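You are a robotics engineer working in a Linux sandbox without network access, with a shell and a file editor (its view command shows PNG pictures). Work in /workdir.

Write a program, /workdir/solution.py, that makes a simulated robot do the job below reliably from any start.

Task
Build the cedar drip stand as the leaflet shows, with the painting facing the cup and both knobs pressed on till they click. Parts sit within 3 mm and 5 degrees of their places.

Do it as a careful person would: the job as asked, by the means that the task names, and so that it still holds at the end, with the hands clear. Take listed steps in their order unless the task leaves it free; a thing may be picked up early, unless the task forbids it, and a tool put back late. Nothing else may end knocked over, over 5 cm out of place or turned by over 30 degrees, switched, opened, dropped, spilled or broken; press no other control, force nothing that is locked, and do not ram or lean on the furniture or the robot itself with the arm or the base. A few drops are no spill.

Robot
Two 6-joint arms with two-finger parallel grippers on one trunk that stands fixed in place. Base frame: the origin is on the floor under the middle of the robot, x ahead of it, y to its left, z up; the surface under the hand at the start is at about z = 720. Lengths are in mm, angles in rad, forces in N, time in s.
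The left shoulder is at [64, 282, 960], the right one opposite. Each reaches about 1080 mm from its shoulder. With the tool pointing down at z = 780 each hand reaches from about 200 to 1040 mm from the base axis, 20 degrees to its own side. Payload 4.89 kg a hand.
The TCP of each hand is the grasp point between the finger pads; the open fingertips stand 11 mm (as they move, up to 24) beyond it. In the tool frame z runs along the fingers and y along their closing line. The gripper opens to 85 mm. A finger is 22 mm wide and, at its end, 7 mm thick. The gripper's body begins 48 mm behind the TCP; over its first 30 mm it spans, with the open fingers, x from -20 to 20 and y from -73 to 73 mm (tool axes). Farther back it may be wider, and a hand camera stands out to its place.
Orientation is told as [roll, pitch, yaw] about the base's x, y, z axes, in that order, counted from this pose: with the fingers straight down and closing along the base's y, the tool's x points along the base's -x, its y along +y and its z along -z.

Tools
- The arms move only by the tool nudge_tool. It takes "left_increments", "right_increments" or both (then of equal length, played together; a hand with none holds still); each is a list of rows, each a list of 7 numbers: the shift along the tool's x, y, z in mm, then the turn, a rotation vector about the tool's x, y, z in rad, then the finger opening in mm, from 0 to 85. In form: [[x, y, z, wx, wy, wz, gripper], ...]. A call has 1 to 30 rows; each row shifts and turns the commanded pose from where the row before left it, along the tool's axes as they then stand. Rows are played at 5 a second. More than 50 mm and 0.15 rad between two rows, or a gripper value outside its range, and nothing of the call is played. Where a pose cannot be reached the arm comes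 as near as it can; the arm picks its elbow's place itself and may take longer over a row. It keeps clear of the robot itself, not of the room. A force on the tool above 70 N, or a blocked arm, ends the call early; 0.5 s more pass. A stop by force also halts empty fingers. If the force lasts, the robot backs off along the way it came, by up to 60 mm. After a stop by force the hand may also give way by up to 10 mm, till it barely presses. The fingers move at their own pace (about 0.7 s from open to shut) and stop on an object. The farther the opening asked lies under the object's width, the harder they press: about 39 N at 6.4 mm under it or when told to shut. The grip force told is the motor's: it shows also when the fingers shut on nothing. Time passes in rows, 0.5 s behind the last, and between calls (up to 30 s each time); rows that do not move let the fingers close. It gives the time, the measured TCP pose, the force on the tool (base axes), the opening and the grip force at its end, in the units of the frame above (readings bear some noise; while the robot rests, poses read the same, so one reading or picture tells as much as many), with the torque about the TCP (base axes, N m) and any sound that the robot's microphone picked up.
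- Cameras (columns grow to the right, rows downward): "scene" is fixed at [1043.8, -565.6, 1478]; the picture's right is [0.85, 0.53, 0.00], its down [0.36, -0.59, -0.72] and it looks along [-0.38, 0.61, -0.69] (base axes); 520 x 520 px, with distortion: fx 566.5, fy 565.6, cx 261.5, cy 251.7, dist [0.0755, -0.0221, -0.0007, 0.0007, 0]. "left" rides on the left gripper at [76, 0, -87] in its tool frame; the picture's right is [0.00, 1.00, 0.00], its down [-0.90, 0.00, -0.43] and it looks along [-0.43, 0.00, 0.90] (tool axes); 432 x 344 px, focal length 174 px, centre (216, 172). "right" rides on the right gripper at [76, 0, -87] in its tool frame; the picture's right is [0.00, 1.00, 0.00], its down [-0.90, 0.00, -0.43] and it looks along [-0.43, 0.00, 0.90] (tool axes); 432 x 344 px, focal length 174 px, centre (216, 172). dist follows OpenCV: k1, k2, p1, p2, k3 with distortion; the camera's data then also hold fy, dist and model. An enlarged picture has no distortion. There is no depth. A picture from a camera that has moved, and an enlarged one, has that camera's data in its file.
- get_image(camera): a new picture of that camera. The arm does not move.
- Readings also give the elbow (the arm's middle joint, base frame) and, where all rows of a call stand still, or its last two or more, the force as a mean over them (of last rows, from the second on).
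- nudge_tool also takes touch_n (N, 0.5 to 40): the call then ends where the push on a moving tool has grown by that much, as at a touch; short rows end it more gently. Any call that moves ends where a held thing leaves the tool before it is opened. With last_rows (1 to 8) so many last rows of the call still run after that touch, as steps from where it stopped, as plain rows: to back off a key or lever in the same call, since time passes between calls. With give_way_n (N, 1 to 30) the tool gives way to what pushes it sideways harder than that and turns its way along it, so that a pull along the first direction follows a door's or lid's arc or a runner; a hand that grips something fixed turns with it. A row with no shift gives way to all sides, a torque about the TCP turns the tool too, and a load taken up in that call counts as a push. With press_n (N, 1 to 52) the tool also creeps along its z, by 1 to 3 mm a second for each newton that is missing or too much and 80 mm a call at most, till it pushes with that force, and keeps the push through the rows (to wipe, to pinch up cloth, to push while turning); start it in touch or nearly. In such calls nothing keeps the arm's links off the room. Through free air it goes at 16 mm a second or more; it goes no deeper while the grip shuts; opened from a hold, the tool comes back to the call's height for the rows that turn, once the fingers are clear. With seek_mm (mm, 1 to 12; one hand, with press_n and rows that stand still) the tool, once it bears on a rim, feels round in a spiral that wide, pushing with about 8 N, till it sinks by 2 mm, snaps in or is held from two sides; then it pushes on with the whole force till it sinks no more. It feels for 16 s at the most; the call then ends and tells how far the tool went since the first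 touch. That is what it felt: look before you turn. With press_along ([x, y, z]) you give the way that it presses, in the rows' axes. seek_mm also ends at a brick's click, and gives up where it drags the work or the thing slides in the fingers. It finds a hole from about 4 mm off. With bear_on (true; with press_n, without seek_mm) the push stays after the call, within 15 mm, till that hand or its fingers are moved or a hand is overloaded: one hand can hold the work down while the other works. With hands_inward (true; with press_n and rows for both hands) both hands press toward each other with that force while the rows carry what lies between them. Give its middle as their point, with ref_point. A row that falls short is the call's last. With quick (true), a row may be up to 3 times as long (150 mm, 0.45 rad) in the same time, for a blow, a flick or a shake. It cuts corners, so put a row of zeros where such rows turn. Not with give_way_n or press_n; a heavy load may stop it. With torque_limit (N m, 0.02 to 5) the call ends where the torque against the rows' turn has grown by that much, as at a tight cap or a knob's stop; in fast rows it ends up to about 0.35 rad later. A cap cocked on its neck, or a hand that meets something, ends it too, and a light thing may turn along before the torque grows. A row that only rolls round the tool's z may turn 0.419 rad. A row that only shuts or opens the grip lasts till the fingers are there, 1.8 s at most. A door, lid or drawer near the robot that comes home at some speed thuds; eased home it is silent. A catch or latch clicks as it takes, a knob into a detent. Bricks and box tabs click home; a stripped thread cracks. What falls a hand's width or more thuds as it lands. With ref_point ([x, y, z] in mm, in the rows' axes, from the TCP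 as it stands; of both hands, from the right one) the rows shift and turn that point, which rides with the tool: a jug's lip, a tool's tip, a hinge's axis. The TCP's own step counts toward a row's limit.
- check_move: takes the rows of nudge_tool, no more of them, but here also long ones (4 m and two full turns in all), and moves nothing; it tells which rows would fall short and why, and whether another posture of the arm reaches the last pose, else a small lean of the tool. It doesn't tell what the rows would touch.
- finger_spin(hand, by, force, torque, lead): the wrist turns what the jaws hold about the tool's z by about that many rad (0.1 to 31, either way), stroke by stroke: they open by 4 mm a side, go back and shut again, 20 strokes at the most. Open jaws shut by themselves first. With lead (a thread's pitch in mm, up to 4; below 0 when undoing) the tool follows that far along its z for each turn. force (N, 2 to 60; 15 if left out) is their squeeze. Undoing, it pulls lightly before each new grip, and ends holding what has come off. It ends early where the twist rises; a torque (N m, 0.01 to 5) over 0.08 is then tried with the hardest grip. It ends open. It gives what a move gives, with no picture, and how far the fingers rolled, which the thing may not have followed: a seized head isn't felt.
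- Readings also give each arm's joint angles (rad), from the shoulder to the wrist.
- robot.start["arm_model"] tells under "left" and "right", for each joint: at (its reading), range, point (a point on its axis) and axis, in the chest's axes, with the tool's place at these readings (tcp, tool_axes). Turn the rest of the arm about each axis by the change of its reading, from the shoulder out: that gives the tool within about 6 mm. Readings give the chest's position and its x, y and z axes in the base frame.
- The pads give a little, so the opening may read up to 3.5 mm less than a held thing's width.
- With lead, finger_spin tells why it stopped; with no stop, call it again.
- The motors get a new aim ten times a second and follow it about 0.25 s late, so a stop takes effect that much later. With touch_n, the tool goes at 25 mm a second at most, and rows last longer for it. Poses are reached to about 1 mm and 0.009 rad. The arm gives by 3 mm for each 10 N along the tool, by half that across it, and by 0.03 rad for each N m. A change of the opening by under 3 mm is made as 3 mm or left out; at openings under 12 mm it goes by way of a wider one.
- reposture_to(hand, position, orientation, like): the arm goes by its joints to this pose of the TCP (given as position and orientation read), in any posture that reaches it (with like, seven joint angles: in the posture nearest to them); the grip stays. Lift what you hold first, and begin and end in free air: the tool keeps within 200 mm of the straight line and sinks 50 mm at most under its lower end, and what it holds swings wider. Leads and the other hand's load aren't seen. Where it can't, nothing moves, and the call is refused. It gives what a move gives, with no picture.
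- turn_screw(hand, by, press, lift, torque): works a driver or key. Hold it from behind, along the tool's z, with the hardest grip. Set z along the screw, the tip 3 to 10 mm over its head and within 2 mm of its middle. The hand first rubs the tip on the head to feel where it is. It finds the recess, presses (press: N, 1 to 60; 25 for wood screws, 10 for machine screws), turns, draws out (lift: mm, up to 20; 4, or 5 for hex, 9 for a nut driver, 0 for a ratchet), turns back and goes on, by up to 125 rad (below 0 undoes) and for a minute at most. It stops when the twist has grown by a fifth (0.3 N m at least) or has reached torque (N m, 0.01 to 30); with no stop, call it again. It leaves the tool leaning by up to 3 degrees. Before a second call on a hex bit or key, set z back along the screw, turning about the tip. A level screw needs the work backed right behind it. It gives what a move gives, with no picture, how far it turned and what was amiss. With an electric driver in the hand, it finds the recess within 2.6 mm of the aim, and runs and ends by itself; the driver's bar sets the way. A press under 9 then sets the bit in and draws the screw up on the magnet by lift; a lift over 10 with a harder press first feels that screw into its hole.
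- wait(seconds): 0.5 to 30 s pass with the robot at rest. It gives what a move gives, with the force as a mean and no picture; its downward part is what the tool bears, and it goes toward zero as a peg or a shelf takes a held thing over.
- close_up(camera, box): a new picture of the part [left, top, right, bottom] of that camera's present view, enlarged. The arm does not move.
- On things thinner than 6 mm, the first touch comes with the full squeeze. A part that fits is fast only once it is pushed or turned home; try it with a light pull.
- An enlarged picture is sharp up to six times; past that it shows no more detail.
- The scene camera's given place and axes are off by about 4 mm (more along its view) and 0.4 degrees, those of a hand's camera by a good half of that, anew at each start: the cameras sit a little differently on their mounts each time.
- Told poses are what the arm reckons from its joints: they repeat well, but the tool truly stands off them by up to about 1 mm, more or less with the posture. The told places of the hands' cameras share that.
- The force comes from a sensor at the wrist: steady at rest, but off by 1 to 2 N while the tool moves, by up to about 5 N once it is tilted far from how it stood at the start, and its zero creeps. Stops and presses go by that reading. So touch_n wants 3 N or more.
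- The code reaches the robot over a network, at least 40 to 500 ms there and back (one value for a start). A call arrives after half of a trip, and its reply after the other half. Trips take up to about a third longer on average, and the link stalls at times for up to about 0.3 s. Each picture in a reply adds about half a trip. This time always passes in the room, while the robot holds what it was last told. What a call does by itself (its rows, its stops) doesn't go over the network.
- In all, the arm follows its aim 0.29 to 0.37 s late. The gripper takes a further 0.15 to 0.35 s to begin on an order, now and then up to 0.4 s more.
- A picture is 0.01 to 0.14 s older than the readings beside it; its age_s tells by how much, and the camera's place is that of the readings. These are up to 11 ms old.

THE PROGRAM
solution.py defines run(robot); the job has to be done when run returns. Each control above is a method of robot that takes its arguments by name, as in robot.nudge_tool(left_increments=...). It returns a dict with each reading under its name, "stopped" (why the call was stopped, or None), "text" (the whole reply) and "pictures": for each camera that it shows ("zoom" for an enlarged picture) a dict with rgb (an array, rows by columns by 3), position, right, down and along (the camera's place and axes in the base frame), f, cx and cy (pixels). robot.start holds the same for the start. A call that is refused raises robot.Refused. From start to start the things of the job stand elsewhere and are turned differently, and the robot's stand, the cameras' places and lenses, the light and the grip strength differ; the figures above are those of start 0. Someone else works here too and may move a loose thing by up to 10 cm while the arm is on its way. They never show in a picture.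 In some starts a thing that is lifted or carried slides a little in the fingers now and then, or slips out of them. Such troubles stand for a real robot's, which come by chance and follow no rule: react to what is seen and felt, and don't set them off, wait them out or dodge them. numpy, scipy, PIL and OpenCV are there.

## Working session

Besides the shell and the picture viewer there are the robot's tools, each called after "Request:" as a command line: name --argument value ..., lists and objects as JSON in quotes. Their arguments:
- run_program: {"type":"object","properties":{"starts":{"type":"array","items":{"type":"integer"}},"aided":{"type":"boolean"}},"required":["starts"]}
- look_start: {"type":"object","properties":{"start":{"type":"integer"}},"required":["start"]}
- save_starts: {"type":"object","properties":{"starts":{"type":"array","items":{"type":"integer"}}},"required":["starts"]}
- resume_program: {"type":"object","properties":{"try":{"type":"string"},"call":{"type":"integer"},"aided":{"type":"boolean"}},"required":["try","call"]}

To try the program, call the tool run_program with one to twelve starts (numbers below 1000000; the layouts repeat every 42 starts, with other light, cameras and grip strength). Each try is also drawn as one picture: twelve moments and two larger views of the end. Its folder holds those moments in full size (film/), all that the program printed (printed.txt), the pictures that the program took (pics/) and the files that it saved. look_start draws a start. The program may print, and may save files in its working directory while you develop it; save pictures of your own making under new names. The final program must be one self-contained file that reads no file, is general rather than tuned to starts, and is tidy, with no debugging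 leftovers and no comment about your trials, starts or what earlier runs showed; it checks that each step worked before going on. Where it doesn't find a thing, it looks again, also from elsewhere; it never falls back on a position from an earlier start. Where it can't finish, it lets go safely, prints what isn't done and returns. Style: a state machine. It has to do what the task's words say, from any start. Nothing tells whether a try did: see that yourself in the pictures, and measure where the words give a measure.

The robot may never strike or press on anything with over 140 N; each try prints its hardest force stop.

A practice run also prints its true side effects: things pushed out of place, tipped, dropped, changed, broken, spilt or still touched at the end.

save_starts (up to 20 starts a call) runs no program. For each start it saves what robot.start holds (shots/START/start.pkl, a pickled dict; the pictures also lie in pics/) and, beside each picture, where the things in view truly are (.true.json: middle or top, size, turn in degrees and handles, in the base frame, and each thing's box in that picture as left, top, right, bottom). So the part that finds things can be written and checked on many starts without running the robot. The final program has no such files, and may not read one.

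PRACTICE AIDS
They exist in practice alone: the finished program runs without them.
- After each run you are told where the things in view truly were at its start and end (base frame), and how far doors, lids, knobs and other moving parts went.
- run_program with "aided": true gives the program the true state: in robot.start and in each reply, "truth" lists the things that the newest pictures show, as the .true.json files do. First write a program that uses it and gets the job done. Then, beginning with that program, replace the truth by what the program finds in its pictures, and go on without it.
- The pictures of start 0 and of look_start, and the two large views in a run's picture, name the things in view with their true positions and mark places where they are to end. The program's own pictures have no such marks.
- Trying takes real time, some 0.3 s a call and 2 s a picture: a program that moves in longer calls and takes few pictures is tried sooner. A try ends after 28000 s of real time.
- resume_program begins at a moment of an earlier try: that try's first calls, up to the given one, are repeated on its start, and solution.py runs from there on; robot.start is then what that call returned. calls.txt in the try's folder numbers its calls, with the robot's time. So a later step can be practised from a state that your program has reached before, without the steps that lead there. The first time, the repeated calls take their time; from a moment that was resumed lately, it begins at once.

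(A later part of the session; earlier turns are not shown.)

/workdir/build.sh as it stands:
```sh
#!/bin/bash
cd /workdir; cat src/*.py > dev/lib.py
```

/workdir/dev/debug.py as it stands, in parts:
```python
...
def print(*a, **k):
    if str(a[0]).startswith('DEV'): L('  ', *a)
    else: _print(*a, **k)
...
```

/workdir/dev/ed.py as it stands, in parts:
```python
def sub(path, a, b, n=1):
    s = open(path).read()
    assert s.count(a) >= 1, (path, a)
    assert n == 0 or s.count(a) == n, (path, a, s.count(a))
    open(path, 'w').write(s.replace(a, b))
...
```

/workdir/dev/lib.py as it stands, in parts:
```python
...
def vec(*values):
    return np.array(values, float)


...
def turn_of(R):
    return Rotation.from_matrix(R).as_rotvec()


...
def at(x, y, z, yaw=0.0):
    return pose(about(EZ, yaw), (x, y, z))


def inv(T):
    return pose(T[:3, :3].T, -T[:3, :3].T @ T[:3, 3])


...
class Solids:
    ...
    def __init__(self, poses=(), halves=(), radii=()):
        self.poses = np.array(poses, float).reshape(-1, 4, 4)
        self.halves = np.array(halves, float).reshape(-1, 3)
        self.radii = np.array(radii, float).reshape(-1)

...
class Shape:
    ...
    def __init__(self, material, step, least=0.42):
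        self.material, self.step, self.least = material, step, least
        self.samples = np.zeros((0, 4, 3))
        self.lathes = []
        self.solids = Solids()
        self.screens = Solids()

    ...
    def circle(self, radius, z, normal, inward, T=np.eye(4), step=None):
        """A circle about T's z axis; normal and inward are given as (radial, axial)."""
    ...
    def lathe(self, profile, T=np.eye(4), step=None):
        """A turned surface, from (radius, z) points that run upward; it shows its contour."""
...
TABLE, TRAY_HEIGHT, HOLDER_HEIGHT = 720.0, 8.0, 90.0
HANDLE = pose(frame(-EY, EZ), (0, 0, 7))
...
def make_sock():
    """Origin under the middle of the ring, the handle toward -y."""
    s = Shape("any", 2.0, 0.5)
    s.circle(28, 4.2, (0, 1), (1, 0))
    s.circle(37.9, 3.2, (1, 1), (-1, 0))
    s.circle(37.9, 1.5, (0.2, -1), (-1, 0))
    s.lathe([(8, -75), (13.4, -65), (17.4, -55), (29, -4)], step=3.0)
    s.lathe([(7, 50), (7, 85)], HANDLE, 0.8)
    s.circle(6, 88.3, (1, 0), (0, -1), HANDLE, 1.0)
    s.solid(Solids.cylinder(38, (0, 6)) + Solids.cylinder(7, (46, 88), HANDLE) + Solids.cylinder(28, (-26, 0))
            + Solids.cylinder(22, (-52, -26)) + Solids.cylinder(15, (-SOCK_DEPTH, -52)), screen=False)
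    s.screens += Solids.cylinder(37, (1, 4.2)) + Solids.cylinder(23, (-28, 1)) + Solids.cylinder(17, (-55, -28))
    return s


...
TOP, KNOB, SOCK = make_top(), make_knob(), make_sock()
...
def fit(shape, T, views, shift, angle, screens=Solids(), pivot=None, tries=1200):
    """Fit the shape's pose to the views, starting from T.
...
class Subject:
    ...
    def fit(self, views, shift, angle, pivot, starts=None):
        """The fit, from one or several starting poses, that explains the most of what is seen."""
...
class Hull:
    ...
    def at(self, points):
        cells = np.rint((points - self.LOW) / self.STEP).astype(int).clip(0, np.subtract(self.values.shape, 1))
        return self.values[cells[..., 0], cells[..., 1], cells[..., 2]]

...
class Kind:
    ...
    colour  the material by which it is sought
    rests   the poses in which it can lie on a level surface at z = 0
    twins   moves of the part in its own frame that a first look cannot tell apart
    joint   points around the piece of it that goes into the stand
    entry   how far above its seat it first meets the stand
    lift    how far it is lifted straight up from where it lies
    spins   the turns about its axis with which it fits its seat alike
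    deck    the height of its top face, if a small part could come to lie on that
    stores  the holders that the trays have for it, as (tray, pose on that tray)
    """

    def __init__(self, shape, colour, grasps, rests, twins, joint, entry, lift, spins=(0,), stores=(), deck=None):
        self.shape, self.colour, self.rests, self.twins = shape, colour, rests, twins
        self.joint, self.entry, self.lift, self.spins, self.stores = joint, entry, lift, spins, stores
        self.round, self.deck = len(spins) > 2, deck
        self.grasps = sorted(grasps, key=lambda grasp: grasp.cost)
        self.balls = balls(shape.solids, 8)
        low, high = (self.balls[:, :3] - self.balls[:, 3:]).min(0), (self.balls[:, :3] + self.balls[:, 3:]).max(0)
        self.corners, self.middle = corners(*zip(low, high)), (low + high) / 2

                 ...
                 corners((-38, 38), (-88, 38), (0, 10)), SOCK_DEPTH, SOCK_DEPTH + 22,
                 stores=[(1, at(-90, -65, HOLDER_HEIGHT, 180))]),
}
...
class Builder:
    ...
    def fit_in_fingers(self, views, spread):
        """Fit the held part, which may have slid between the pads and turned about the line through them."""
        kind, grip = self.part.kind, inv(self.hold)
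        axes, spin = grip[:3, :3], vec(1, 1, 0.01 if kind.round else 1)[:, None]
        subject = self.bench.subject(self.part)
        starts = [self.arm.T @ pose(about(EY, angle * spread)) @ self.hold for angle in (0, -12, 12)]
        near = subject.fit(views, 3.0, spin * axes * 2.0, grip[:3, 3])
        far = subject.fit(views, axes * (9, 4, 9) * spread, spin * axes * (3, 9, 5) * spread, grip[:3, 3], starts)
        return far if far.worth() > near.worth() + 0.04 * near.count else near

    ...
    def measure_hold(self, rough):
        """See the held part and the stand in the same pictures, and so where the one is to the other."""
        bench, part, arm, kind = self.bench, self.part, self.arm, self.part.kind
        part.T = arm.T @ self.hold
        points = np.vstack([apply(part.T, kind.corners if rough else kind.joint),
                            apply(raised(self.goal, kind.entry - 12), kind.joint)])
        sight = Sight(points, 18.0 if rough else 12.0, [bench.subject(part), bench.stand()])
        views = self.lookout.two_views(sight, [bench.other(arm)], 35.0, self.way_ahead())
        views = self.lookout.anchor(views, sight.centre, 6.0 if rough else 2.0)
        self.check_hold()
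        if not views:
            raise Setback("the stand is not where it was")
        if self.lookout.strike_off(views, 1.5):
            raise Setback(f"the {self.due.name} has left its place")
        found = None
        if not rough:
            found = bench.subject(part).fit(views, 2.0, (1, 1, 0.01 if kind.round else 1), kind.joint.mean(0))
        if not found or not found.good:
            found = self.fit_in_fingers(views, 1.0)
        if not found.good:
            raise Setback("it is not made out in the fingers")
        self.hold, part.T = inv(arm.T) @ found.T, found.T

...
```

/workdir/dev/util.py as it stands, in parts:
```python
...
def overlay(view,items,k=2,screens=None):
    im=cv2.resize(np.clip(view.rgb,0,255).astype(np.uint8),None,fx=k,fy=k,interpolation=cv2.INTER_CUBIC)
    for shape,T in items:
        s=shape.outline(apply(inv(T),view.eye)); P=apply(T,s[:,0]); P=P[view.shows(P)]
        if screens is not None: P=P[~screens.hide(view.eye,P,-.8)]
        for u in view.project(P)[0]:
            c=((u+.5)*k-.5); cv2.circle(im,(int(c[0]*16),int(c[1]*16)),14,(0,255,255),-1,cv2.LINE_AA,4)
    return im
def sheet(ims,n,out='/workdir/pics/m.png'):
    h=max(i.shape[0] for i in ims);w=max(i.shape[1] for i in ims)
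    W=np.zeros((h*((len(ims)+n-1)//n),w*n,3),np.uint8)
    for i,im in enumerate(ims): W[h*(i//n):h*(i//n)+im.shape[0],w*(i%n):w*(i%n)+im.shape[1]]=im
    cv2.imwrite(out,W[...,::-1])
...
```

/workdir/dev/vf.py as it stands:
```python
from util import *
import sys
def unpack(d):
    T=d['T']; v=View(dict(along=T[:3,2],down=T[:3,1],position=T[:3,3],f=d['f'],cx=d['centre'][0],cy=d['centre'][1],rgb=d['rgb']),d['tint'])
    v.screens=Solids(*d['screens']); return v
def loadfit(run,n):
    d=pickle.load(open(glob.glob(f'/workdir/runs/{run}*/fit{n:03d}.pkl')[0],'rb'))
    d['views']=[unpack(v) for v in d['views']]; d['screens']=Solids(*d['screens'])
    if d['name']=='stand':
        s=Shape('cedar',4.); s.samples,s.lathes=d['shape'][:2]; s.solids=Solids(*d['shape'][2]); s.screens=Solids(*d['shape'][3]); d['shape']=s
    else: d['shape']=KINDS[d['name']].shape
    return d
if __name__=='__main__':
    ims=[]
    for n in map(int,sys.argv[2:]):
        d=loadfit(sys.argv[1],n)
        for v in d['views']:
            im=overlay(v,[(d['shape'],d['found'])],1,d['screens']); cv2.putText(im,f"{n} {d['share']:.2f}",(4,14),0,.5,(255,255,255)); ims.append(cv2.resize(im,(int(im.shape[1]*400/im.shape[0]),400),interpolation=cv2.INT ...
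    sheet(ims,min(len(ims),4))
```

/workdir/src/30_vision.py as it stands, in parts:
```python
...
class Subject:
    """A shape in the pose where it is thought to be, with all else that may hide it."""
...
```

```bash
cd /workdir/dev && cat debug.py drops.py h2.py h3.py n1.py ed.py rb.py t8.py; ls
```

```text
# ======================================================= development wrapper
import pickle, time, os, traceback, sys
np.set_printoptions(suppress=True, precision=2, linewidth=200)
DEV = dict(n=0, calls=0, log=open('log.txt', 'w'), fits=0)
import builtins
def L(*a): builtins.print(*a, file=DEV['log'], flush=True)
_print = builtins.print
def print(*a, **k):
    if str(a[0]).startswith('DEV'): L('  ', *a)
    else: _print(*a, **k)
def _show(T): return 'None' if T is None else f'{T[:3,3].round(1)} yaw {yaw_of(T):.1f} z {T[:3,2].round(3)}'
def _pack(v): return dict(rgb=v.rgb.astype(np.uint8), T=v.T.copy(), f=v.f, centre=v.centre, screens=(v.screens.poses, v.screens.halves, v.screens.radii), tint=getattr(v, 'tint', (0, 0)))
_balance = View.balance
def balance(self, tint):
    self.tint = np.add(getattr(self, 'tint', (0, 0)), tint); _balance(self, tint)
View.balance = balance
_sfit = Subject.fit
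def sfit(self, views, shift, angle, pivot, starts=None):
    t = time.process_time(); f = _sfit(self, views, shift, angle, pivot, starts); DEV['fits'] += 1
    name = next((k for k, v in KINDS.items() if v.shape is self.shape), 'stand')
    d = inv(self.T) @ f.T
    L(f'   fit#{DEV["fits"]} {name} views {len(views)} share {f.share:.2f} n {f.count} moved {apply(d, pivot) - pivot} {np.degrees(turn_of(d[:3,:3]))} {time.process_time()-t:.1f}s')
    sh = self.shape
    pickle.dump(dict(name=name, views=[_pack(v) for v in views], T=self.T, found=f.T, share=f.share, shift=shift, angle=angle, pivot=pivot, starts=starts,
                     screens=(self.screens.poses, self.screens.halves, self.screens.radii),
                     shape=None if name != 'stand' else (sh.samples, sh.lathes, (sh.solids.poses, sh.solids.halves, sh.solids.radii), (sh.screens.poses, sh.screens.halves, sh.screens.radii))),
                open(f'fit{DEV["fits"]:03d}.pkl', 'wb'))
    return f
Subject.fit = sfit
_survey = Lookout.survey
def survey(self, *a, **k):
    _survey(self, *a, **k); DEV['n'] += 1
    pickle.dump([_pack(v) for v in self.overview], open(f'survey{DEV["n"]}.pkl', 'wb'))
Lookout.survey = survey
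class Spy:
    def __init__(s, r): s.r = r; s.start = r.start; s.Refused = r.Refused
    def __getattr__(s, k):
        def call(**kw):
            DEV['calls'] += 1; out = getattr(s.r, k)(**kw)
            if k not in ('close_up', 'get_image'):
                h = 'left' if 'left_increments' in kw else 'right'; rows = kw.get(h + '_increments', [])
                opts = {a: b for a, b in kw.items() if 'incr' not in a and 'along' not in a}
                extra = {a: b for a, b in out.items() if 'sound' in a or 'hear' in a}
                L(f'  {DEV["calls"]} t={out.get("clock")} {k[:5]} {h[0]} n={len(rows)} {opts or ""} p={np.array(out[h+"_position"])} F={np.array(out[h+"_ft_force"])} o={out[h+"_opening"]} {(out["stopped"] or "")[:110]} {extra or ""}')
                tail = [l for l in out['text'].split('\n') if 'short' in l or 'could not' in l]
                if tail: L('      TEXT', tail)
            return out
        return call
def _snapshot(b):
    be = b.bench; S = lambda s: (s.poses, s.halves, s.radii)
    return dict(parts=[(p.T, p.done, p.seat) for p in be.parts], names=[p.name for p in be.parts], fixtures=S(be.fixtures), bounds=S(be.bounds), middle=be.middle, trays=be.trays, bare=be.bare_wood, site=be.site,
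                arms=[(a.mount, a.tint, a.aim, a.grip, a.calibrated) for a in be.arms], table=b.lookout.table, start={k: v for k, v in be.arms[0].robot.start.items() if k != 'truth'}, calls=DEV['calls'])
def _restore(b, s):
    be = b.bench
    be.parts[:] = [p for p in be.parts if p.name in s.get('names', [p.name])]
    for p, (T, done, seat) in zip(be.parts, s['parts']): p.T, p.done, p.seat = T, done, seat
    be.fixtures, be.bounds, be.middle, be.trays, be.bare_wood, be.site = Solids(*s['fixtures']), Solids(*s['bounds']), s['middle'], s['trays'], s['bare'], s['site']
    b.lookout.table = s['table']; b.plan = Plan(be.arms[0], None, None, 0, False)
    for a, v in zip(be.arms, s['arms']): a.mount, a.tint, a.aim, a.grip, a.calibrated = v
def _wrap(name):
    f = getattr(Builder, name)
    def g(self):
        L(f'== {name} [{self.part.name if self.part else ""}] call {DEV["calls"]} cpu {time.process_time():.0f}')
        if name == 'next_step':
            pickle.dump(_snapshot(self), open(f'snap{DEV["calls"]}.pkl', 'wb'))
            if STOP_AFTER and any(p.done and p.name == STOP_AFTER for p in self.bench.parts): return None
        try: out = f(self)
        except Setback as e: L('!! SETBACK', e); raise
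        if name == 'start':
            for p in self.bench.parts: L('   ', p.name, _show(p.T))
            L('    site', _show(self.bench.site))
        if name == 'locate': L('    at', _show(self.part.T))
        if name == 'choose_way' and self.plan:
            p = self.plan; L(f'    plan {p.arm.name} cost {p.cost:.2f} final {p.final} mating {p.mating} grasp {p.grasp.T[:3,3].round()} z {p.grasp.T[:3,2].round(2)} x {p.grasp.T[:3,0].round(2)} goal {_show(p.goal)}')
        return out
    setattr(Builder, name, g)
for _n in STATES: 
    if hasattr(Builder, _n): _wrap(_n)
def run(robot):
    spy = Spy(robot)
    if RESUME:
        s = pickle.load(open(RESUME, 'rb')); now = dict(robot.start); spy.start = s['start']; DEV['calls'] = s['calls']
        b = Builder(spy); b.bench.arms[0].note(robot.wait(seconds=0.5)); DEV['calls'] += 1; _restore(b, s); b.start, real = b.next_step, b.start
    else: b = Builder(spy)
    try: b.run()
    except Exception: L(traceback.format_exc()); print(traceback.format_exc()[-600:])
    L('END calls', DEV['calls'], 'cpu', time.process_time())

# ---- practice harness: opens the fingers in mid carry
HR = None
DROPPED = {}
_play = Arm.play
def play(self, poses, *a, **k):
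    b = DEV.get('b')
    if DEV.get('armed') and b.hold is not None and self is b.arm:
        if DEV['armed'] == 'lift' and k.get('step') == 12.0: DEV['open_at'] = 1 + int(HR.integers(0, 3)); DEV['armed'] = None
        elif len(poses) > 5: DEV['open_at'] = int(HR.integers(0, len(poses) - 2)); DEV['armed'] = None
    return _play(self, poses, *a, **k)
Arm.play = play
_get = Spy.__getattr__
def get(s, k):
    call = _get(s, k)
    def wrapped(**kw):
        if k == 'nudge_tool' and DEV.get('open_at') is not None:
            key = next(x for x in kw if 'incr' in x); rows = [list(r) for r in kw[key]]; at_ = DEV['open_at']
            if at_ < len(rows):
                if at_ + 4 > len(rows) and len(rows) <= 26: rows += [[0.] * 6 + rows[-1][6:] for _ in range(4)]
                at_ = min(at_, len(rows) - 4)
                for r in rows[at_:at_ + 3]: r[6] = min(85., r[6] + 26)
                L('   HARNESS opens at row', at_, 'of', len(rows)); DEV['open_at'] = None; kw[key] = rows
            else: DEV['open_at'] -= len(rows)
        out = call(**kw)
        for t in (out.get('truth') or []):
            if isinstance(t, dict) and 'centre' in t:
                seen = DEV.setdefault('truth', {}).setdefault(t['name'], [])
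                row = (t['centre'], t.get('yaw'), t.get('tilt'))
                if row not in seen:
                    seen.append(row)
                    if len(seen) > 1 and DEV['b'].hold is None and any(w in t['name'] for w in ('post', 'panel', 'cup', 'top', 'knob', 'sock', 'base')): L('      TRUE', t['name'], *row)
        return out
    return wrapped
Spy.__getattr__ = get
_grasp = Builder.grasp
def grasp(self):
    global HR
    DEV['b'] = self
    if HR is None: HR = np.random.default_rng(int(abs(sum(self.bench.arms[0].robot.start['left_position'])) * 10) + SEED)
    kind = next(k for k, v in KINDS.items() if v is self.part.kind); DEV['armed'] = None
    if DROPPED.get(self.part.name, 0) < TIMES.get(kind, 1) and HR.random() < DROPS.get(kind, 0):
        DROPPED[self.part.name] = DROPPED.get(self.part.name, 0) + 1; DEV['armed'] = 'lift' if HR.random() < 0.15 else 'carry'
    return _grasp(self)
Builder.grasp = grasp
_init = Builder.__init__
def init(self, robot): DEV['b'] = self; _init(self, robot)
Builder.__init__ = init
_give_up = Builder.give_up
def give_up(self):
    part = self.part
    if part is not None and self.hold is None and part.kind.colour != 'cedar' and part in self.bench.parts:
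        print('ABANDONED', part.name); L('ABANDONED', part.name, _show(part.T))
        if part.T is not None: self.bench.fixtures += part.solids()
        self.bench.parts.remove(part); self.setbacks = 0; self.escape = None
        return self.next_step
    return _give_up(self)
Builder.give_up = give_up
_choose = Builder.choose_way
def choose_way(self):
    pickle.dump(_snapshot(self), open(f'way{DEV["calls"]}.pkl', 'wb'))
    if SKIP_FLAT and self.part.kind is KINDS['panel'] and tilt_of(self.part.T) > 30: return self.give_up
    return _choose(self)
Builder.choose_way = choose_way
MOST_SETBACKS = 4
from t8 import *
import sys
def known_of(be,part): return be.things([part])+Solids.box((-365,415),(-545,560),(-40,0),be.middle)
CASES=[('021_start1',5,'sock',(549,189,749)),('021_start7',4,'panel',(775,-230,790)),('021_start10',2,'panel',(800,-220,790)),('021_start11',2,'panel',(874,-24,735)),('021_start8',3,'panel',(790,-50,950)),('018_start13',4,'panel',None),('021_start1',4,'top board',None),('021_start3',2,'second post',None)]
def setup(run,n,name):
    L=open(f'/workdir/runs/{run}/log.txt').read().split('\n')
    c=[int(re.search(r'call (\d+)',l).group(1)) for l in L if l.startswith('== recover')][n-2]
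    b=parked(run,min(s for s in snaps(run) if s>c)); be=b.bench; b.lookout.overview=loadviews(run,n)
    part=next(p for p in be.parts if p.name==name); part.T=None
    return b,be,part
if __name__=='__main__':
  ims=[]
  for run,n,name,_ in CASES:
    b,be,part=setup(run,n,name); t=time.time(); known=known_of(be,part); vs=b.lookout.overview
    h=Hull(vs,known); print(run,name,round(time.time()-t,1),h.lumps(4))
    top=h.values.max(2); im=np.dstack([np.clip(top*255,0,255).astype(np.uint8)]*3); im=cv2.resize(im,None,fx=1.8,fy=1.8)
    v=vs[2 if name in('sock','top board') else -1]; s,_=strangeness(v,known+v.screens)
    ims+=[im[:260],np.dstack([np.clip(s*255,0,255).astype(np.uint8)]*3)[:260]]
  sheet(ims,4)
from h2 import *
def pts(kind):
    P=RANDOM.uniform(kind.corners[0]-15,kind.corners[-1]+15,(6000,3)); d=kind.shape.solids.distances(P).min(0)
    return RANDOM.permutation(kind.balls[:,:3])[:70]-kind.middle, P[(d>9)&(d<15)][:70]-kind.middle
ims=[]
for run,n,name,_ in CASES:
    b,be,part=setup(run,n,name); t=time.time(); known=known_of(be,part); vs=b.lookout.overview; kind=part.kind
    h=Hull(vs,known,kind.colour); L=h.lumps(3); print(run,name,round(time.time()-t,1),L.tolist())
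    found=sorted([p for m in L for p in h.lodge(*pts(kind),m)],key=lambda p:-p[0]); print('  t',round(time.time()-t,1))
    fits=[]
    for s,T in found[:16]:
        T=T@pose(p=-kind.middle); f=fit(kind.shape,T,vs,8.,8.,be.things([part]),kind.middle); fits.append((f.worth(),s,f,T))
    for w,s,f,T in sorted(fits,key=lambda f:-f[0])[:4]: print('   ',round(s,2),round(f.share,2),f.count,apply(f.T,kind.middle),f.T[2,:3],np.round(gap(T@pose(p=kind.middle),f.T@pose(p=kind.middle)),1))
    print('  t',round(time.time()-t,1))
    f=max(fits,key=lambda f:f[0])[2]
    top=h.values.max(2); im=np.dstack([np.clip(top*255,0,255).astype(np.uint8)]*3); im=cv2.resize(im,None,fx=1.8,fy=1.8)
    v=vs[2 if name in('sock','top board') else -1]
    ims+=[im[:260],overlay(v,[(kind.shape,f.T)],1)[:260]]
sheet(ims,4)
from t8 import *
import sys,collections
def lastway(run,name,k=0):
    L=open(f'/workdir/runs/{run}/log.txt').read().split('\n')
    c=[int(re.search(r'call (\d+)',L[i-1]).group(1)) for i,l in enumerate(L) if 'SETBACK no grasp' in l and name in L[i-1]]
    return c[k]
CASES=[('021_start3','second post',0),('021_start7','cup',0),('021_start10','second knob',0),('021_start11','first knob',0)]
def case(run,name,k=0):
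    b=parked(run,f'way{lastway(run,name,k)}'); part=next(p for p in b.bench.parts if p.name==name); return b,b.bench,part
if __name__=='__main__':
  for run,name,k in CASES:
    b,be,part=case(run,name,k); print('==',run,name,show(part.T)); print('   site',show(be.base.T))
    t=time.time(); picks=list(be.picks(part,part.T)); print('   picks',len(picks),round(time.time()-t,1))
    for arm,g,c in sorted(picks,key=lambda p:p[2])[:6]: print('     ',arm.name,round(c,2),g.T[:3,3],g.T[:3,2],(part.T@g.T)[:3,2])
    print('   spots',np.array(be.free_spots(part)).round().tolist())
    for p in be.parts:
        if p is not part and p.T is not None and gap(p.T,part.T)[0]<250: print('   near',p.name,show(p.T))
def sub(path, a, b, n=1):
    s = open(path).read()
    assert s.count(a) >= 1, (path, a)
    assert n == 0 or s.count(a) == n, (path, a, s.count(a))
    open(path, 'w').write(s.replace(a, b))
G, S, V, A, P, B, K, U = ['/workdir/src/' + f for f in '10_geometry.py 20_shapes.py 30_vision.py 40_arm.py 50_parts.py 60_bench.py 70_lookout.py 80_builder.py'.split()]
"""rebuild a Builder from a snapshot"""
from vf import *
class Fake:
    Refused=RuntimeError
    def __init__(s,start): s.start=start
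def rebuild(run,call):
    s=pickle.load(open(f'/workdir/runs/{run}/{call if isinstance(call,str) else "snap%d"%call}.pkl','rb'))
    b=Builder(Fake(s['start'])); be=b.bench
    be.parts[:]=[p for p in be.parts if p.name in s.get('names',[p.name])]
    for p,(T,done,seat) in zip(be.parts,s['parts']): p.T,p.done,p.seat=T,done,seat
    be.fixtures,be.bounds,be.middle,be.trays,be.bare_wood,be.site=Solids(*s['fixtures']),Solids(*s['bounds']),s['middle'],s['trays'],s['bare'],s['site']
    b.lookout.table=s['table']
    for a,v in zip(be.arms,s['arms']): a.mount,a.tint,a.aim,a.grip,a.calibrated=v
    return b
from ortho import *
import time,os,re
def snaps(run): return sorted(int(re.findall(r'\d+',f)[0]) for f in os.listdir(f'/workdir/runs/{run}') if f.startswith('snap'))
def parked(run,call=None):
    b=rebuild(run,call or snaps(run)[0])
    for a in b.bench.arms:
        a.aim=a.kinematics.chain(a.park)[0]; a.readings[a.name+'_opening']=85.; a.grip=85.
    return b
if __name__=='__main__':
    b=parked('018_start7'); be=b.bench
    for p in be.parts: print(p.name,show(p.T))
    for site in be.sites():
        t=time.time(); print(show(site)[:40],round(be.rehearse(site,8),2),round(time.time()-t,1))
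aud.py
bag.py
bag2.py
calib.pkl
calib.py
col.py
cr.py
cs.py
debug.py
dims.py
dims2.py
dims3.py
drops.py
ed.py
exp1.py
exp2.py
exp3.py
exp4.py
fs.py
fs2.py
h1.py
h2.py
h3.py
k1.py
k2.py
k3.py
lg.sh
lib.py
lv.py
m2.py
mk.py
mounts.py
n1.py
names.py
off.py
off2.py
off3.py
off4.py
ortho.py
p1.py
p2.py
p3.py
p4.py
p5.py
p6.py
padtest.py
pb.py
probe2.py
probe3.py
probe_core.py
rb.py
rect.py
sites.pkl
sv.py
t7.py
t8.py
t9.py
tb.py
tb.txt
util.py
vf.py
vf2.py
wd.py
```

```bash
cd /workdir/dev && cat > /tmp/e1.py <<'EOF'
from ed import *
sub(S,'''    s.circle(28, 4.2, (0, 1), (1, 0))
    s.circle(37.9, 3.2, (1, 1), (-1, 0))
    s.circle(37.9, 1.5, (0.2, -1), (-1, 0))
''','''    s.circle(28, 3.9, (0, 1), (1, 0))
    s.circle(34, 6, (-0.58, -0.81), (-1, 0))
    s.circle(38.2, 3, (0.58, 0.81), (-1, 0.7))
    s.circle(38.2, 3, (0.2, -1), (-1, -0.7))
''')
sub(S,'''    s.lathe([(7, 50), (7, 85)], HANDLE, 0.8)
''','''    s.lathe([(7, 51), (7, 85)], HANDLE, 0.8)
''')
sub(P,'''    def __init__(self, shape, colour, grasps, rests, twins, joint, entry, lift, spins=(0,), stores=(), deck=None):
''','''    def __init__(self, shape, colour, grasps, rests, twins, joint, entry, lift,
                 spins=(0,), stores=(), deck=None, twist=1.0):
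''')
sub(P,'''        self.round, self.deck = len(spins) > 2, deck
''','''        self.round, self.deck = len(spins) > 2, deck
        self.freedom = vec(1, 1, 0.01 if self.round else twist)
''')
sub(P,'''    stores  the holders''','''    twist   how freely it turns about its axis while it is held
    stores  the holders''')
sub(P,'''stores=[(1, at(-90, -65, HOLDER_HEIGHT, 180))]),''','''stores=[(1, at(-90, -65, HOLDER_HEIGHT, 180))], twist=0.15),''')
sub(U,'''        axes, spin = grip[:3, :3], vec(1, 1, 0.01 if kind.round else 1)[:, None]
''','''        axes, spin = grip[:3, :3], kind.freedom[:, None]
''')
sub(U,'''fit(views, 2.0, (1, 1, 0.01 if kind.round else 1), kind.joint.mean(0))''','''fit(views, 2.0, kind.freedom, kind.joint.mean(0))''')
EOF
cp ../dev/lib.py /tmp/lib_old.py; python /tmp/e1.py && ../build.sh && cat vf.py | head -60; grep -l "sock" ../runs/02[01]*/log.txt | head -20; grep -h "DEV sits sock" ../runs/02[01]*/log.txt
```

```text
../runs/021_start1/log.txt
../runs/021_start10/log.txt
../runs/021_start11/log.txt
../runs/021_start3/log.txt
../runs/021_start7/log.txt
../runs/021_start8/log.txt
   DEV sits sock 1.10 0.86 [ 1.1 -0.7 -1.5]
   DEV sits sock 1.09 0.77 [ 1.1  0.  -1.8]
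   DEV sits sock 1.19 0.72 [ 1.8 -0.4 -1.1]
   DEV sits sock 0.33 0.71 [ 0.5 -0.1  0.3]
   DEV sits sock 1.07 0.59 [-0.1 -0.1 -2.2]
   DEV sits sock 0.96 0.73 [-0.   0.6 -1.9]
   DEV sits sock 0.83 0.77 [-1.3  1.  -1. ]
   DEV sits sock 1.14 0.84 [ 1.1  1.2 -0.8]
   DEV sits sock 1.29 0.74 [ 1.2  1.3 -1.6]
   DEV sits sock 1.63 0.75 [ 2.3  1.1 -0.4]
   DEV sits sock 1.22 0.75 [ 1.4  1.3 -1.1]
   DEV sits sock 1.28 0.75 [ 1.2  0.8 -1. ]
   DEV sits sock 1.01 0.67 [ 1.1  0.3 -0.7]
   DEV sits sock 0.83 0.83 [ 0.7  1.4 -1.7]Traceback (most recent call last):
  File "/tmp/e1.py", line 1, in <module>
    from ed import *
ModuleNotFoundError: No module named 'ed'
```

```bash
cd /workdir/dev && PYTHONPATH=. python /tmp/e1.py && ../build.sh && cat vf.py | head -60; grep -B3 "DEV sits sock" ../runs/021_start*/log.txt | grep "sock views" | cut -c1-150
```

```text
from util import *
import sys
def unpack(d):
    T=d['T']; v=View(dict(along=T[:3,2],down=T[:3,1],position=T[:3,3],f=d['f'],cx=d['centre'][0],cy=d['centre'][1],rgb=d['rgb']),d['tint'])
    v.screens=Solids(*d['screens']); return v
def loadfit(run,n):
    d=pickle.load(open(glob.glob(f'/workdir/runs/{run}*/fit{n:03d}.pkl')[0],'rb'))
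    d['views']=[unpack(v) for v in d['views']]; d['screens']=Solids(*d['screens'])
    if d['name']=='stand':
        s=Shape('cedar',4.); s.samples,s.lathes=d['shape'][:2]; s.solids=Solids(*d['shape'][2]); s.screens=Solids(*d['shape'][3]); d['shape']=s
    else: d['shape']=KINDS[d['name']].shape
    return d
if __name__=='__main__':
    ims=[]
    for n in map(int,sys.argv[2:]):
        d=loadfit(sys.argv[1],n)
        for v in d['views']:
            im=overlay(v,[(d['shape'],d['found'])],1,d['screens']); cv2.putText(im,f"{n} {d['share']:.2f}",(4,14),0,.5,(255,255,255)); ims.append(cv2.resize(im,(int(im.shape[1]*400/im.shape[0]),400),interpolation=cv2.INTER_AREA))
    sheet(ims,min(len(ims),4))
../runs/021_start10/log.txt-   fit#189 sock views 2 share 0.86 n 576 moved [ 2.05 -0.25 -1.82] [ 0.73 -1.07  0.85] 0.1s
../runs/021_start10/log.txt-   fit#192 sock views 2 share 0.77 n 537 moved [ 2.02  0.04 -1.84] [ 0.01 -1.21  0.64] 0.1s
../runs/021_start10/log.txt-   fit#195 sock views 2 share 0.72 n 552 moved [ 2.68 -0.12 -1.3 ] [ 0.52 -1.07  0.65] 0.1s
../runs/021_start10/log.txt-   fit#224 sock views 2 share 0.71 n 561 moved [ 0.39 -0.34  0.46] [-0.42  0.9   0.88] 0.1s
../runs/021_start10/log.txt-   fit#237 sock views 2 share 0.59 n 514 moved [-1.01  0.27 -2.45] [ 0.71  1.27 -0.55] 0.1s
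../runs/021_start10/log.txt-   fit#240 sock views 2 share 0.73 n 545 moved [ 1.01  0.81 -2.01] [ 0.27 -1.    1.05] 0.1s
../runs/021_start11/log.txt-   fit#193 sock views 2 share 0.77 n 580 moved [ 0.54  0.6  -0.68] [-0.78 -0.74  3.14] 0.1s
../runs/021_start7/log.txt-   fit#235 sock views 2 share 0.84 n 589 moved [ 2.67  0.86 -0.55] [-0.67 -0.15  3.27] 0.1s
../runs/021_start7/log.txt-   fit#238 sock views 2 share 0.74 n 553 moved [ 2.87  0.9  -1.16] [-0.87 -0.71  2.84] 0.1s
../runs/021_start7/log.txt-   fit#241 sock views 2 share 0.75 n 529 moved [ 3.9   1.12 -0.44] [ 0.06 -1.37  2.01] 0.1s
../runs/021_start7/log.txt-   fit#249 sock views 2 share 0.75 n 565 moved [ 2.88  0.78 -0.64] [-0.93 -0.16  3.17] 0.1s
../runs/021_start7/log.txt-   fit#252 sock views 2 share 0.75 n 553 moved [ 3.01  0.62 -0.85] [-0.4  -1.17  2.55] 0.1s
../runs/021_start7/log.txt-   fit#255 sock views 2 share 0.67 n 559 moved [ 2.36  0.4  -0.79] [ 0.16 -0.26  2.66] 0.1s
../runs/021_start7/log.txt-   fit#281 sock views 2 share 0.83 n 572 moved [ 1.25  0.99 -1.35] [-0.7  -1.04 -0.07] 0.1s
```

```bash
cd /workdir/dev && cat > k4.py <<'EOF'
from vf import *
import re
ims=[]
for run in ['021_start10','021_start11','021_start7']:
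    L=open(f'/workdir/runs/{run}/log.txt').read().split('\n')
    for i,l in enumerate(L):
        m=re.search(r'fit#(\d+) sock views 2',l)
        if not m: continue
        d=loadfit(run,int(m.group(1)))
        if d['starts'] and len(d['starts'])>5: continue
        st=[x for x in L[:i] if x.startswith('==')][-1].split()[1]
        ang=d['angle']
        if st in('align','insert'): ang=np.array(ang)*(vec(1,1,.15)[:,None] if np.ndim(ang)==2 else vec(1,1,.15))
        f=Subject(SOCK,d['T'],d['screens']).fit(d['views'],d['shift'],ang,d['pivot'],d['starts']); e=inv(d['T'])@f.T; o=inv(d['T'])@d['found']
        print(run,m.group(1),st,f"old {d['share']:.2f}",o[:3,3].round(1),np.degrees(turn_of(o[:3,:3])).round(1),f'new {f.share:.2f}',f.count,e[:3,3].round(1),np.degrees(turn_of(e[:3,:3])).round(1))
        if m.group(1) in('235','189'):
            for v in d['views']:
                im=overlay(v,[(SOCK,f.T)],2,d['screens']); ims.append(im)
sheet(ims,2)
EOF
python k4.py; for r in 10 11 7; do grep -i "sock\|base" ../runs/021_start$r/*.txt | grep -v log.txt | tail -4 | cut -c1-220; done
```

```text
021_start10 179 align old 0.66 [ 0.5 -0.6 -0.6] [-0.1  0.1 -0.8] new 0.64 561 [ 1.1 -0.7  0.5] [ 0.   0.6 -0. ]
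021_start10 180 align old 0.67 [ 0.7 -0.8 -0.7] [ 2.   1.3 -2.9] new 0.64 561 [ 1.1 -0.7  0.5] [ 0.   0.7 -0. ]
021_start10 186 align old 0.72 [-0.5  0.2  0.1] [-0.   0.5  0.3] new 0.68 498 [-0.6  0.1  0.4] [-0.   0.2  0. ]
021_start10 189 check old 0.86 [ 1.1 -0.7 -1.5] [ 0.7 -1.1  0.8] new 0.84 604 [ 1.  -0.7 -1.4] [ 0.9 -1.3  0.9]
021_start10 192 check old 0.77 [ 1.1  0.  -1.8] [ 0.  -1.2  0.6] new 0.72 602 [ 0.9  0.1 -1.6] [ 0.1 -1.1  0.9]
021_start10 195 check old 0.72 [ 1.8 -0.4 -1.1] [ 0.5 -1.1  0.7] new 0.71 578 [ 1.6 -0.4 -0.7] [ 0.8 -1.2  0.8]
021_start10 214 align old 0.67 [-0.3  0.1 -1.2] [-0.4 -2.5  0.2] new 0.63 525 [-0.2  0.1 -1. ] [-0.4 -2.1  0.1]
021_start10 215 align old 0.69 [-0.4 -0.  -1.2] [-0.  -3.1  0.4] new 0.65 523 [-0.4 -0.  -0.7] [-0.2 -3.4  0.2]
021_start10 221 align old 0.71 [-0.6 -0.7  0.7] [-0.3 -0.6 -0.8] new 0.65 547 [-0.5 -0.6  1.1] [-0.5 -0.7 -0. ]
021_start10 224 check old 0.71 [ 0.5 -0.1  0.3] [-0.4  0.9  0.9] new 0.79 602 [ 0.3 -0.1 -0.3] [1.6 0.3 1. ]
021_start10 234 inspect old 0.61 [-1.2  0.1 -2. ] [0.8 1.9 1.4] new 0.58 595 [ 0.  -0.  -0.6] [ 1.6 -0.4  0.9]
021_start10 237 inspect old 0.59 [-0.1 -0.1 -2.2] [ 0.7  1.3 -0.6] new 0.57 603 [ 0.3 -0.  -0.7] [ 1.6 -0.6 -0.4]
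021_start10 240 inspect old 0.73 [-0.   0.6 -1.9] [ 0.3 -1.   1.1] new 0.67 589 [-0.1  0.7 -1.7] [ 0.4 -1.3  1.2]
021_start11 176 align old 0.62 [-1.2  0.9 -0.3] [ 1.9 -1.7  0.4] new 0.62 517 [-1.7  1.   0.9] [ 0.5 -1.6  0. ]
021_start11 177 align old 0.68 [-1.3  0.7 -0.5] [ 1.9 -2.8 -3.1] new 0.66 540 [-1.2  1.   0.6] [ 0.6 -3.4  0.2]
021_start11 183 align old 0.71 [-0.1  0.3  0. ] [ 0.1 -0.1  0.5] new 0.65 544 [0.  0.3 0.3] [0.4 0.1 0.1]
021_start11 184 align old 0.71 [-0.1  0.3  0. ] [-0.  -0.1  0.6] new 0.66 541 [-0.1  0.3  0.3] [ 0.  -0.2  0.8]
021_start11 190 align old 0.67 [ 0.4  0.  -0.3] [-1.1  0.6  0.7] new 0.65 526 [-0.1  0.1  0.4] [-1.3 -0.7 -0. ]
021_start11 193 check old 0.77 [-1.3  1.  -1. ] [-0.8 -0.7  3.1] new 0.74 604 [-1.3  1.  -0.9] [-0.7 -1.1  3.2]
021_start11 210 inspect old 0.72 [-0.9  1.7 -1.4] [-1.1  0.9  2.9] new 0.65 605 [-0.7  1.7 -1.2] [-0.9  1.   2.8]
021_start7 218 align old 0.58 [-1.3  2.3 -1. ] [-0.3 -0.1 -1. ] new 0.60 536 [0.4 1.5 0.5] [ 0.6 -0.1 -0. ]
021_start7 219 align old 0.66 [-1.4  2.  -1.7] [ 0.7  0.3 -3.2] new 0.60 540 [0.3 1.5 0.5] [ 0.7 -0.1 -0.3]
021_start7 225 align old 0.66 [ 0.8 -1.   0.5] [-0.2  0.2  0. ] new 0.55 528 [ 0.8 -1.2  1.5] [ 1.5 -0.5 -0. ]
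021_start7 226 align old 0.66 [ 0.8 -1.   0.5] [-0.1  0.3 -0.2] new 0.56 527 [ 0.9 -1.2  1.5] [ 1.6 -0.4 -0.3]
021_start7 232 align old 0.72 [0.2 0.2 0.2] [-0.1  0.1  0.1] new 0.61 496 [0.2 0.2 0.5] [-0.2  0.1 -0. ]
021_start7 235 check old 0.84 [ 1.1  1.2 -0.8] [-0.7 -0.2  3.3] new 0.84 600 [ 1.1  1.2 -1.1] [-0.8 -1.   3.4]
021_start7 238 check old 0.74 [ 1.2  1.3 -1.6] [-0.9 -0.7  2.8] new 0.74 588 [ 1.2  1.6 -1.5] [-0.9 -0.1  2.8]
021_start7 241 check old 0.75 [ 2.3  1.1 -0.4] [ 0.1 -1.4  2. ] new 0.68 586 [ 1.4  1.  -0.2] [ 0.2 -0.6  2.7]
021_start7 249 check old 0.75 [ 1.4  1.3 -1.1] [-0.9 -0.2  3.2] new 0.72 602 [ 1.3  1.5 -0.9] [-0.9 -0.3  3.3]
021_start7 252 check old 0.75 [ 1.2  0.8 -1. ] [-0.4 -1.2  2.6] new 0.68 603 [ 1.   1.  -0.9] [-0.3 -1.4  2.8]
021_start7 255 check old 0.67 [ 1.1  0.3 -0.7] [ 0.2 -0.3  2.7] new 0.61 610 [ 0.9  0.2 -0.4] [ 0.4 -0.3  2.8]
021_start7 271 align old 0.73 [-1.1  0.8 -1.2] [1.  0.2 0.4] new 0.63 519 [-1.   0.9 -0.6] [ 0.7 -0.6  0.1]
021_start7 272 align old 0.72 [-1.1  0.8 -1.2] [1.1 0.2 0.4] new 0.62 517 [-1.   0.8 -0.9] [1.  0.2 0.1]
021_start7 278 align old 0.66 [2.  0.6 0.5] [-0.3 -0.  -0.6] new 0.61 506 [1.9 0.5 0.7] [-0. -0. -0.]
021_start7 281 check old 0.83 [ 0.7  1.4 -1.7] [-0.7 -1.  -0.1] new 0.80 599 [ 0.5  1.5 -1.4] [-0.5 -1.1  0.1]
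021_start7 292 inspect old 0.80 [ 0.6  1.5 -1.3] [-1.7 -0.3 -0.1] new 0.79 601 [ 0.5  1.5 -1.5] [-0.5 -1.2  0.1]
../runs/021_start10/printed.txt:setback with the sock: it has slipped out of the fingers
../runs/021_start10/printed.txt:setback with the sock: it does not sit in its place
../runs/021_start10/printed.txt:setback with the sock: the right arm finds no free way
../runs/021_start11/printed.txt:setback with the sock: it has slipped out of the fingers
../runs/021_start7/printed.txt:setback with the sock: it has slipped out of the fingers
../runs/021_start7/printed.txt:setback with the sock: it does not sit in its place
../runs/021_start7/printed.txt:setback with the sock: it does not sit in its place
```

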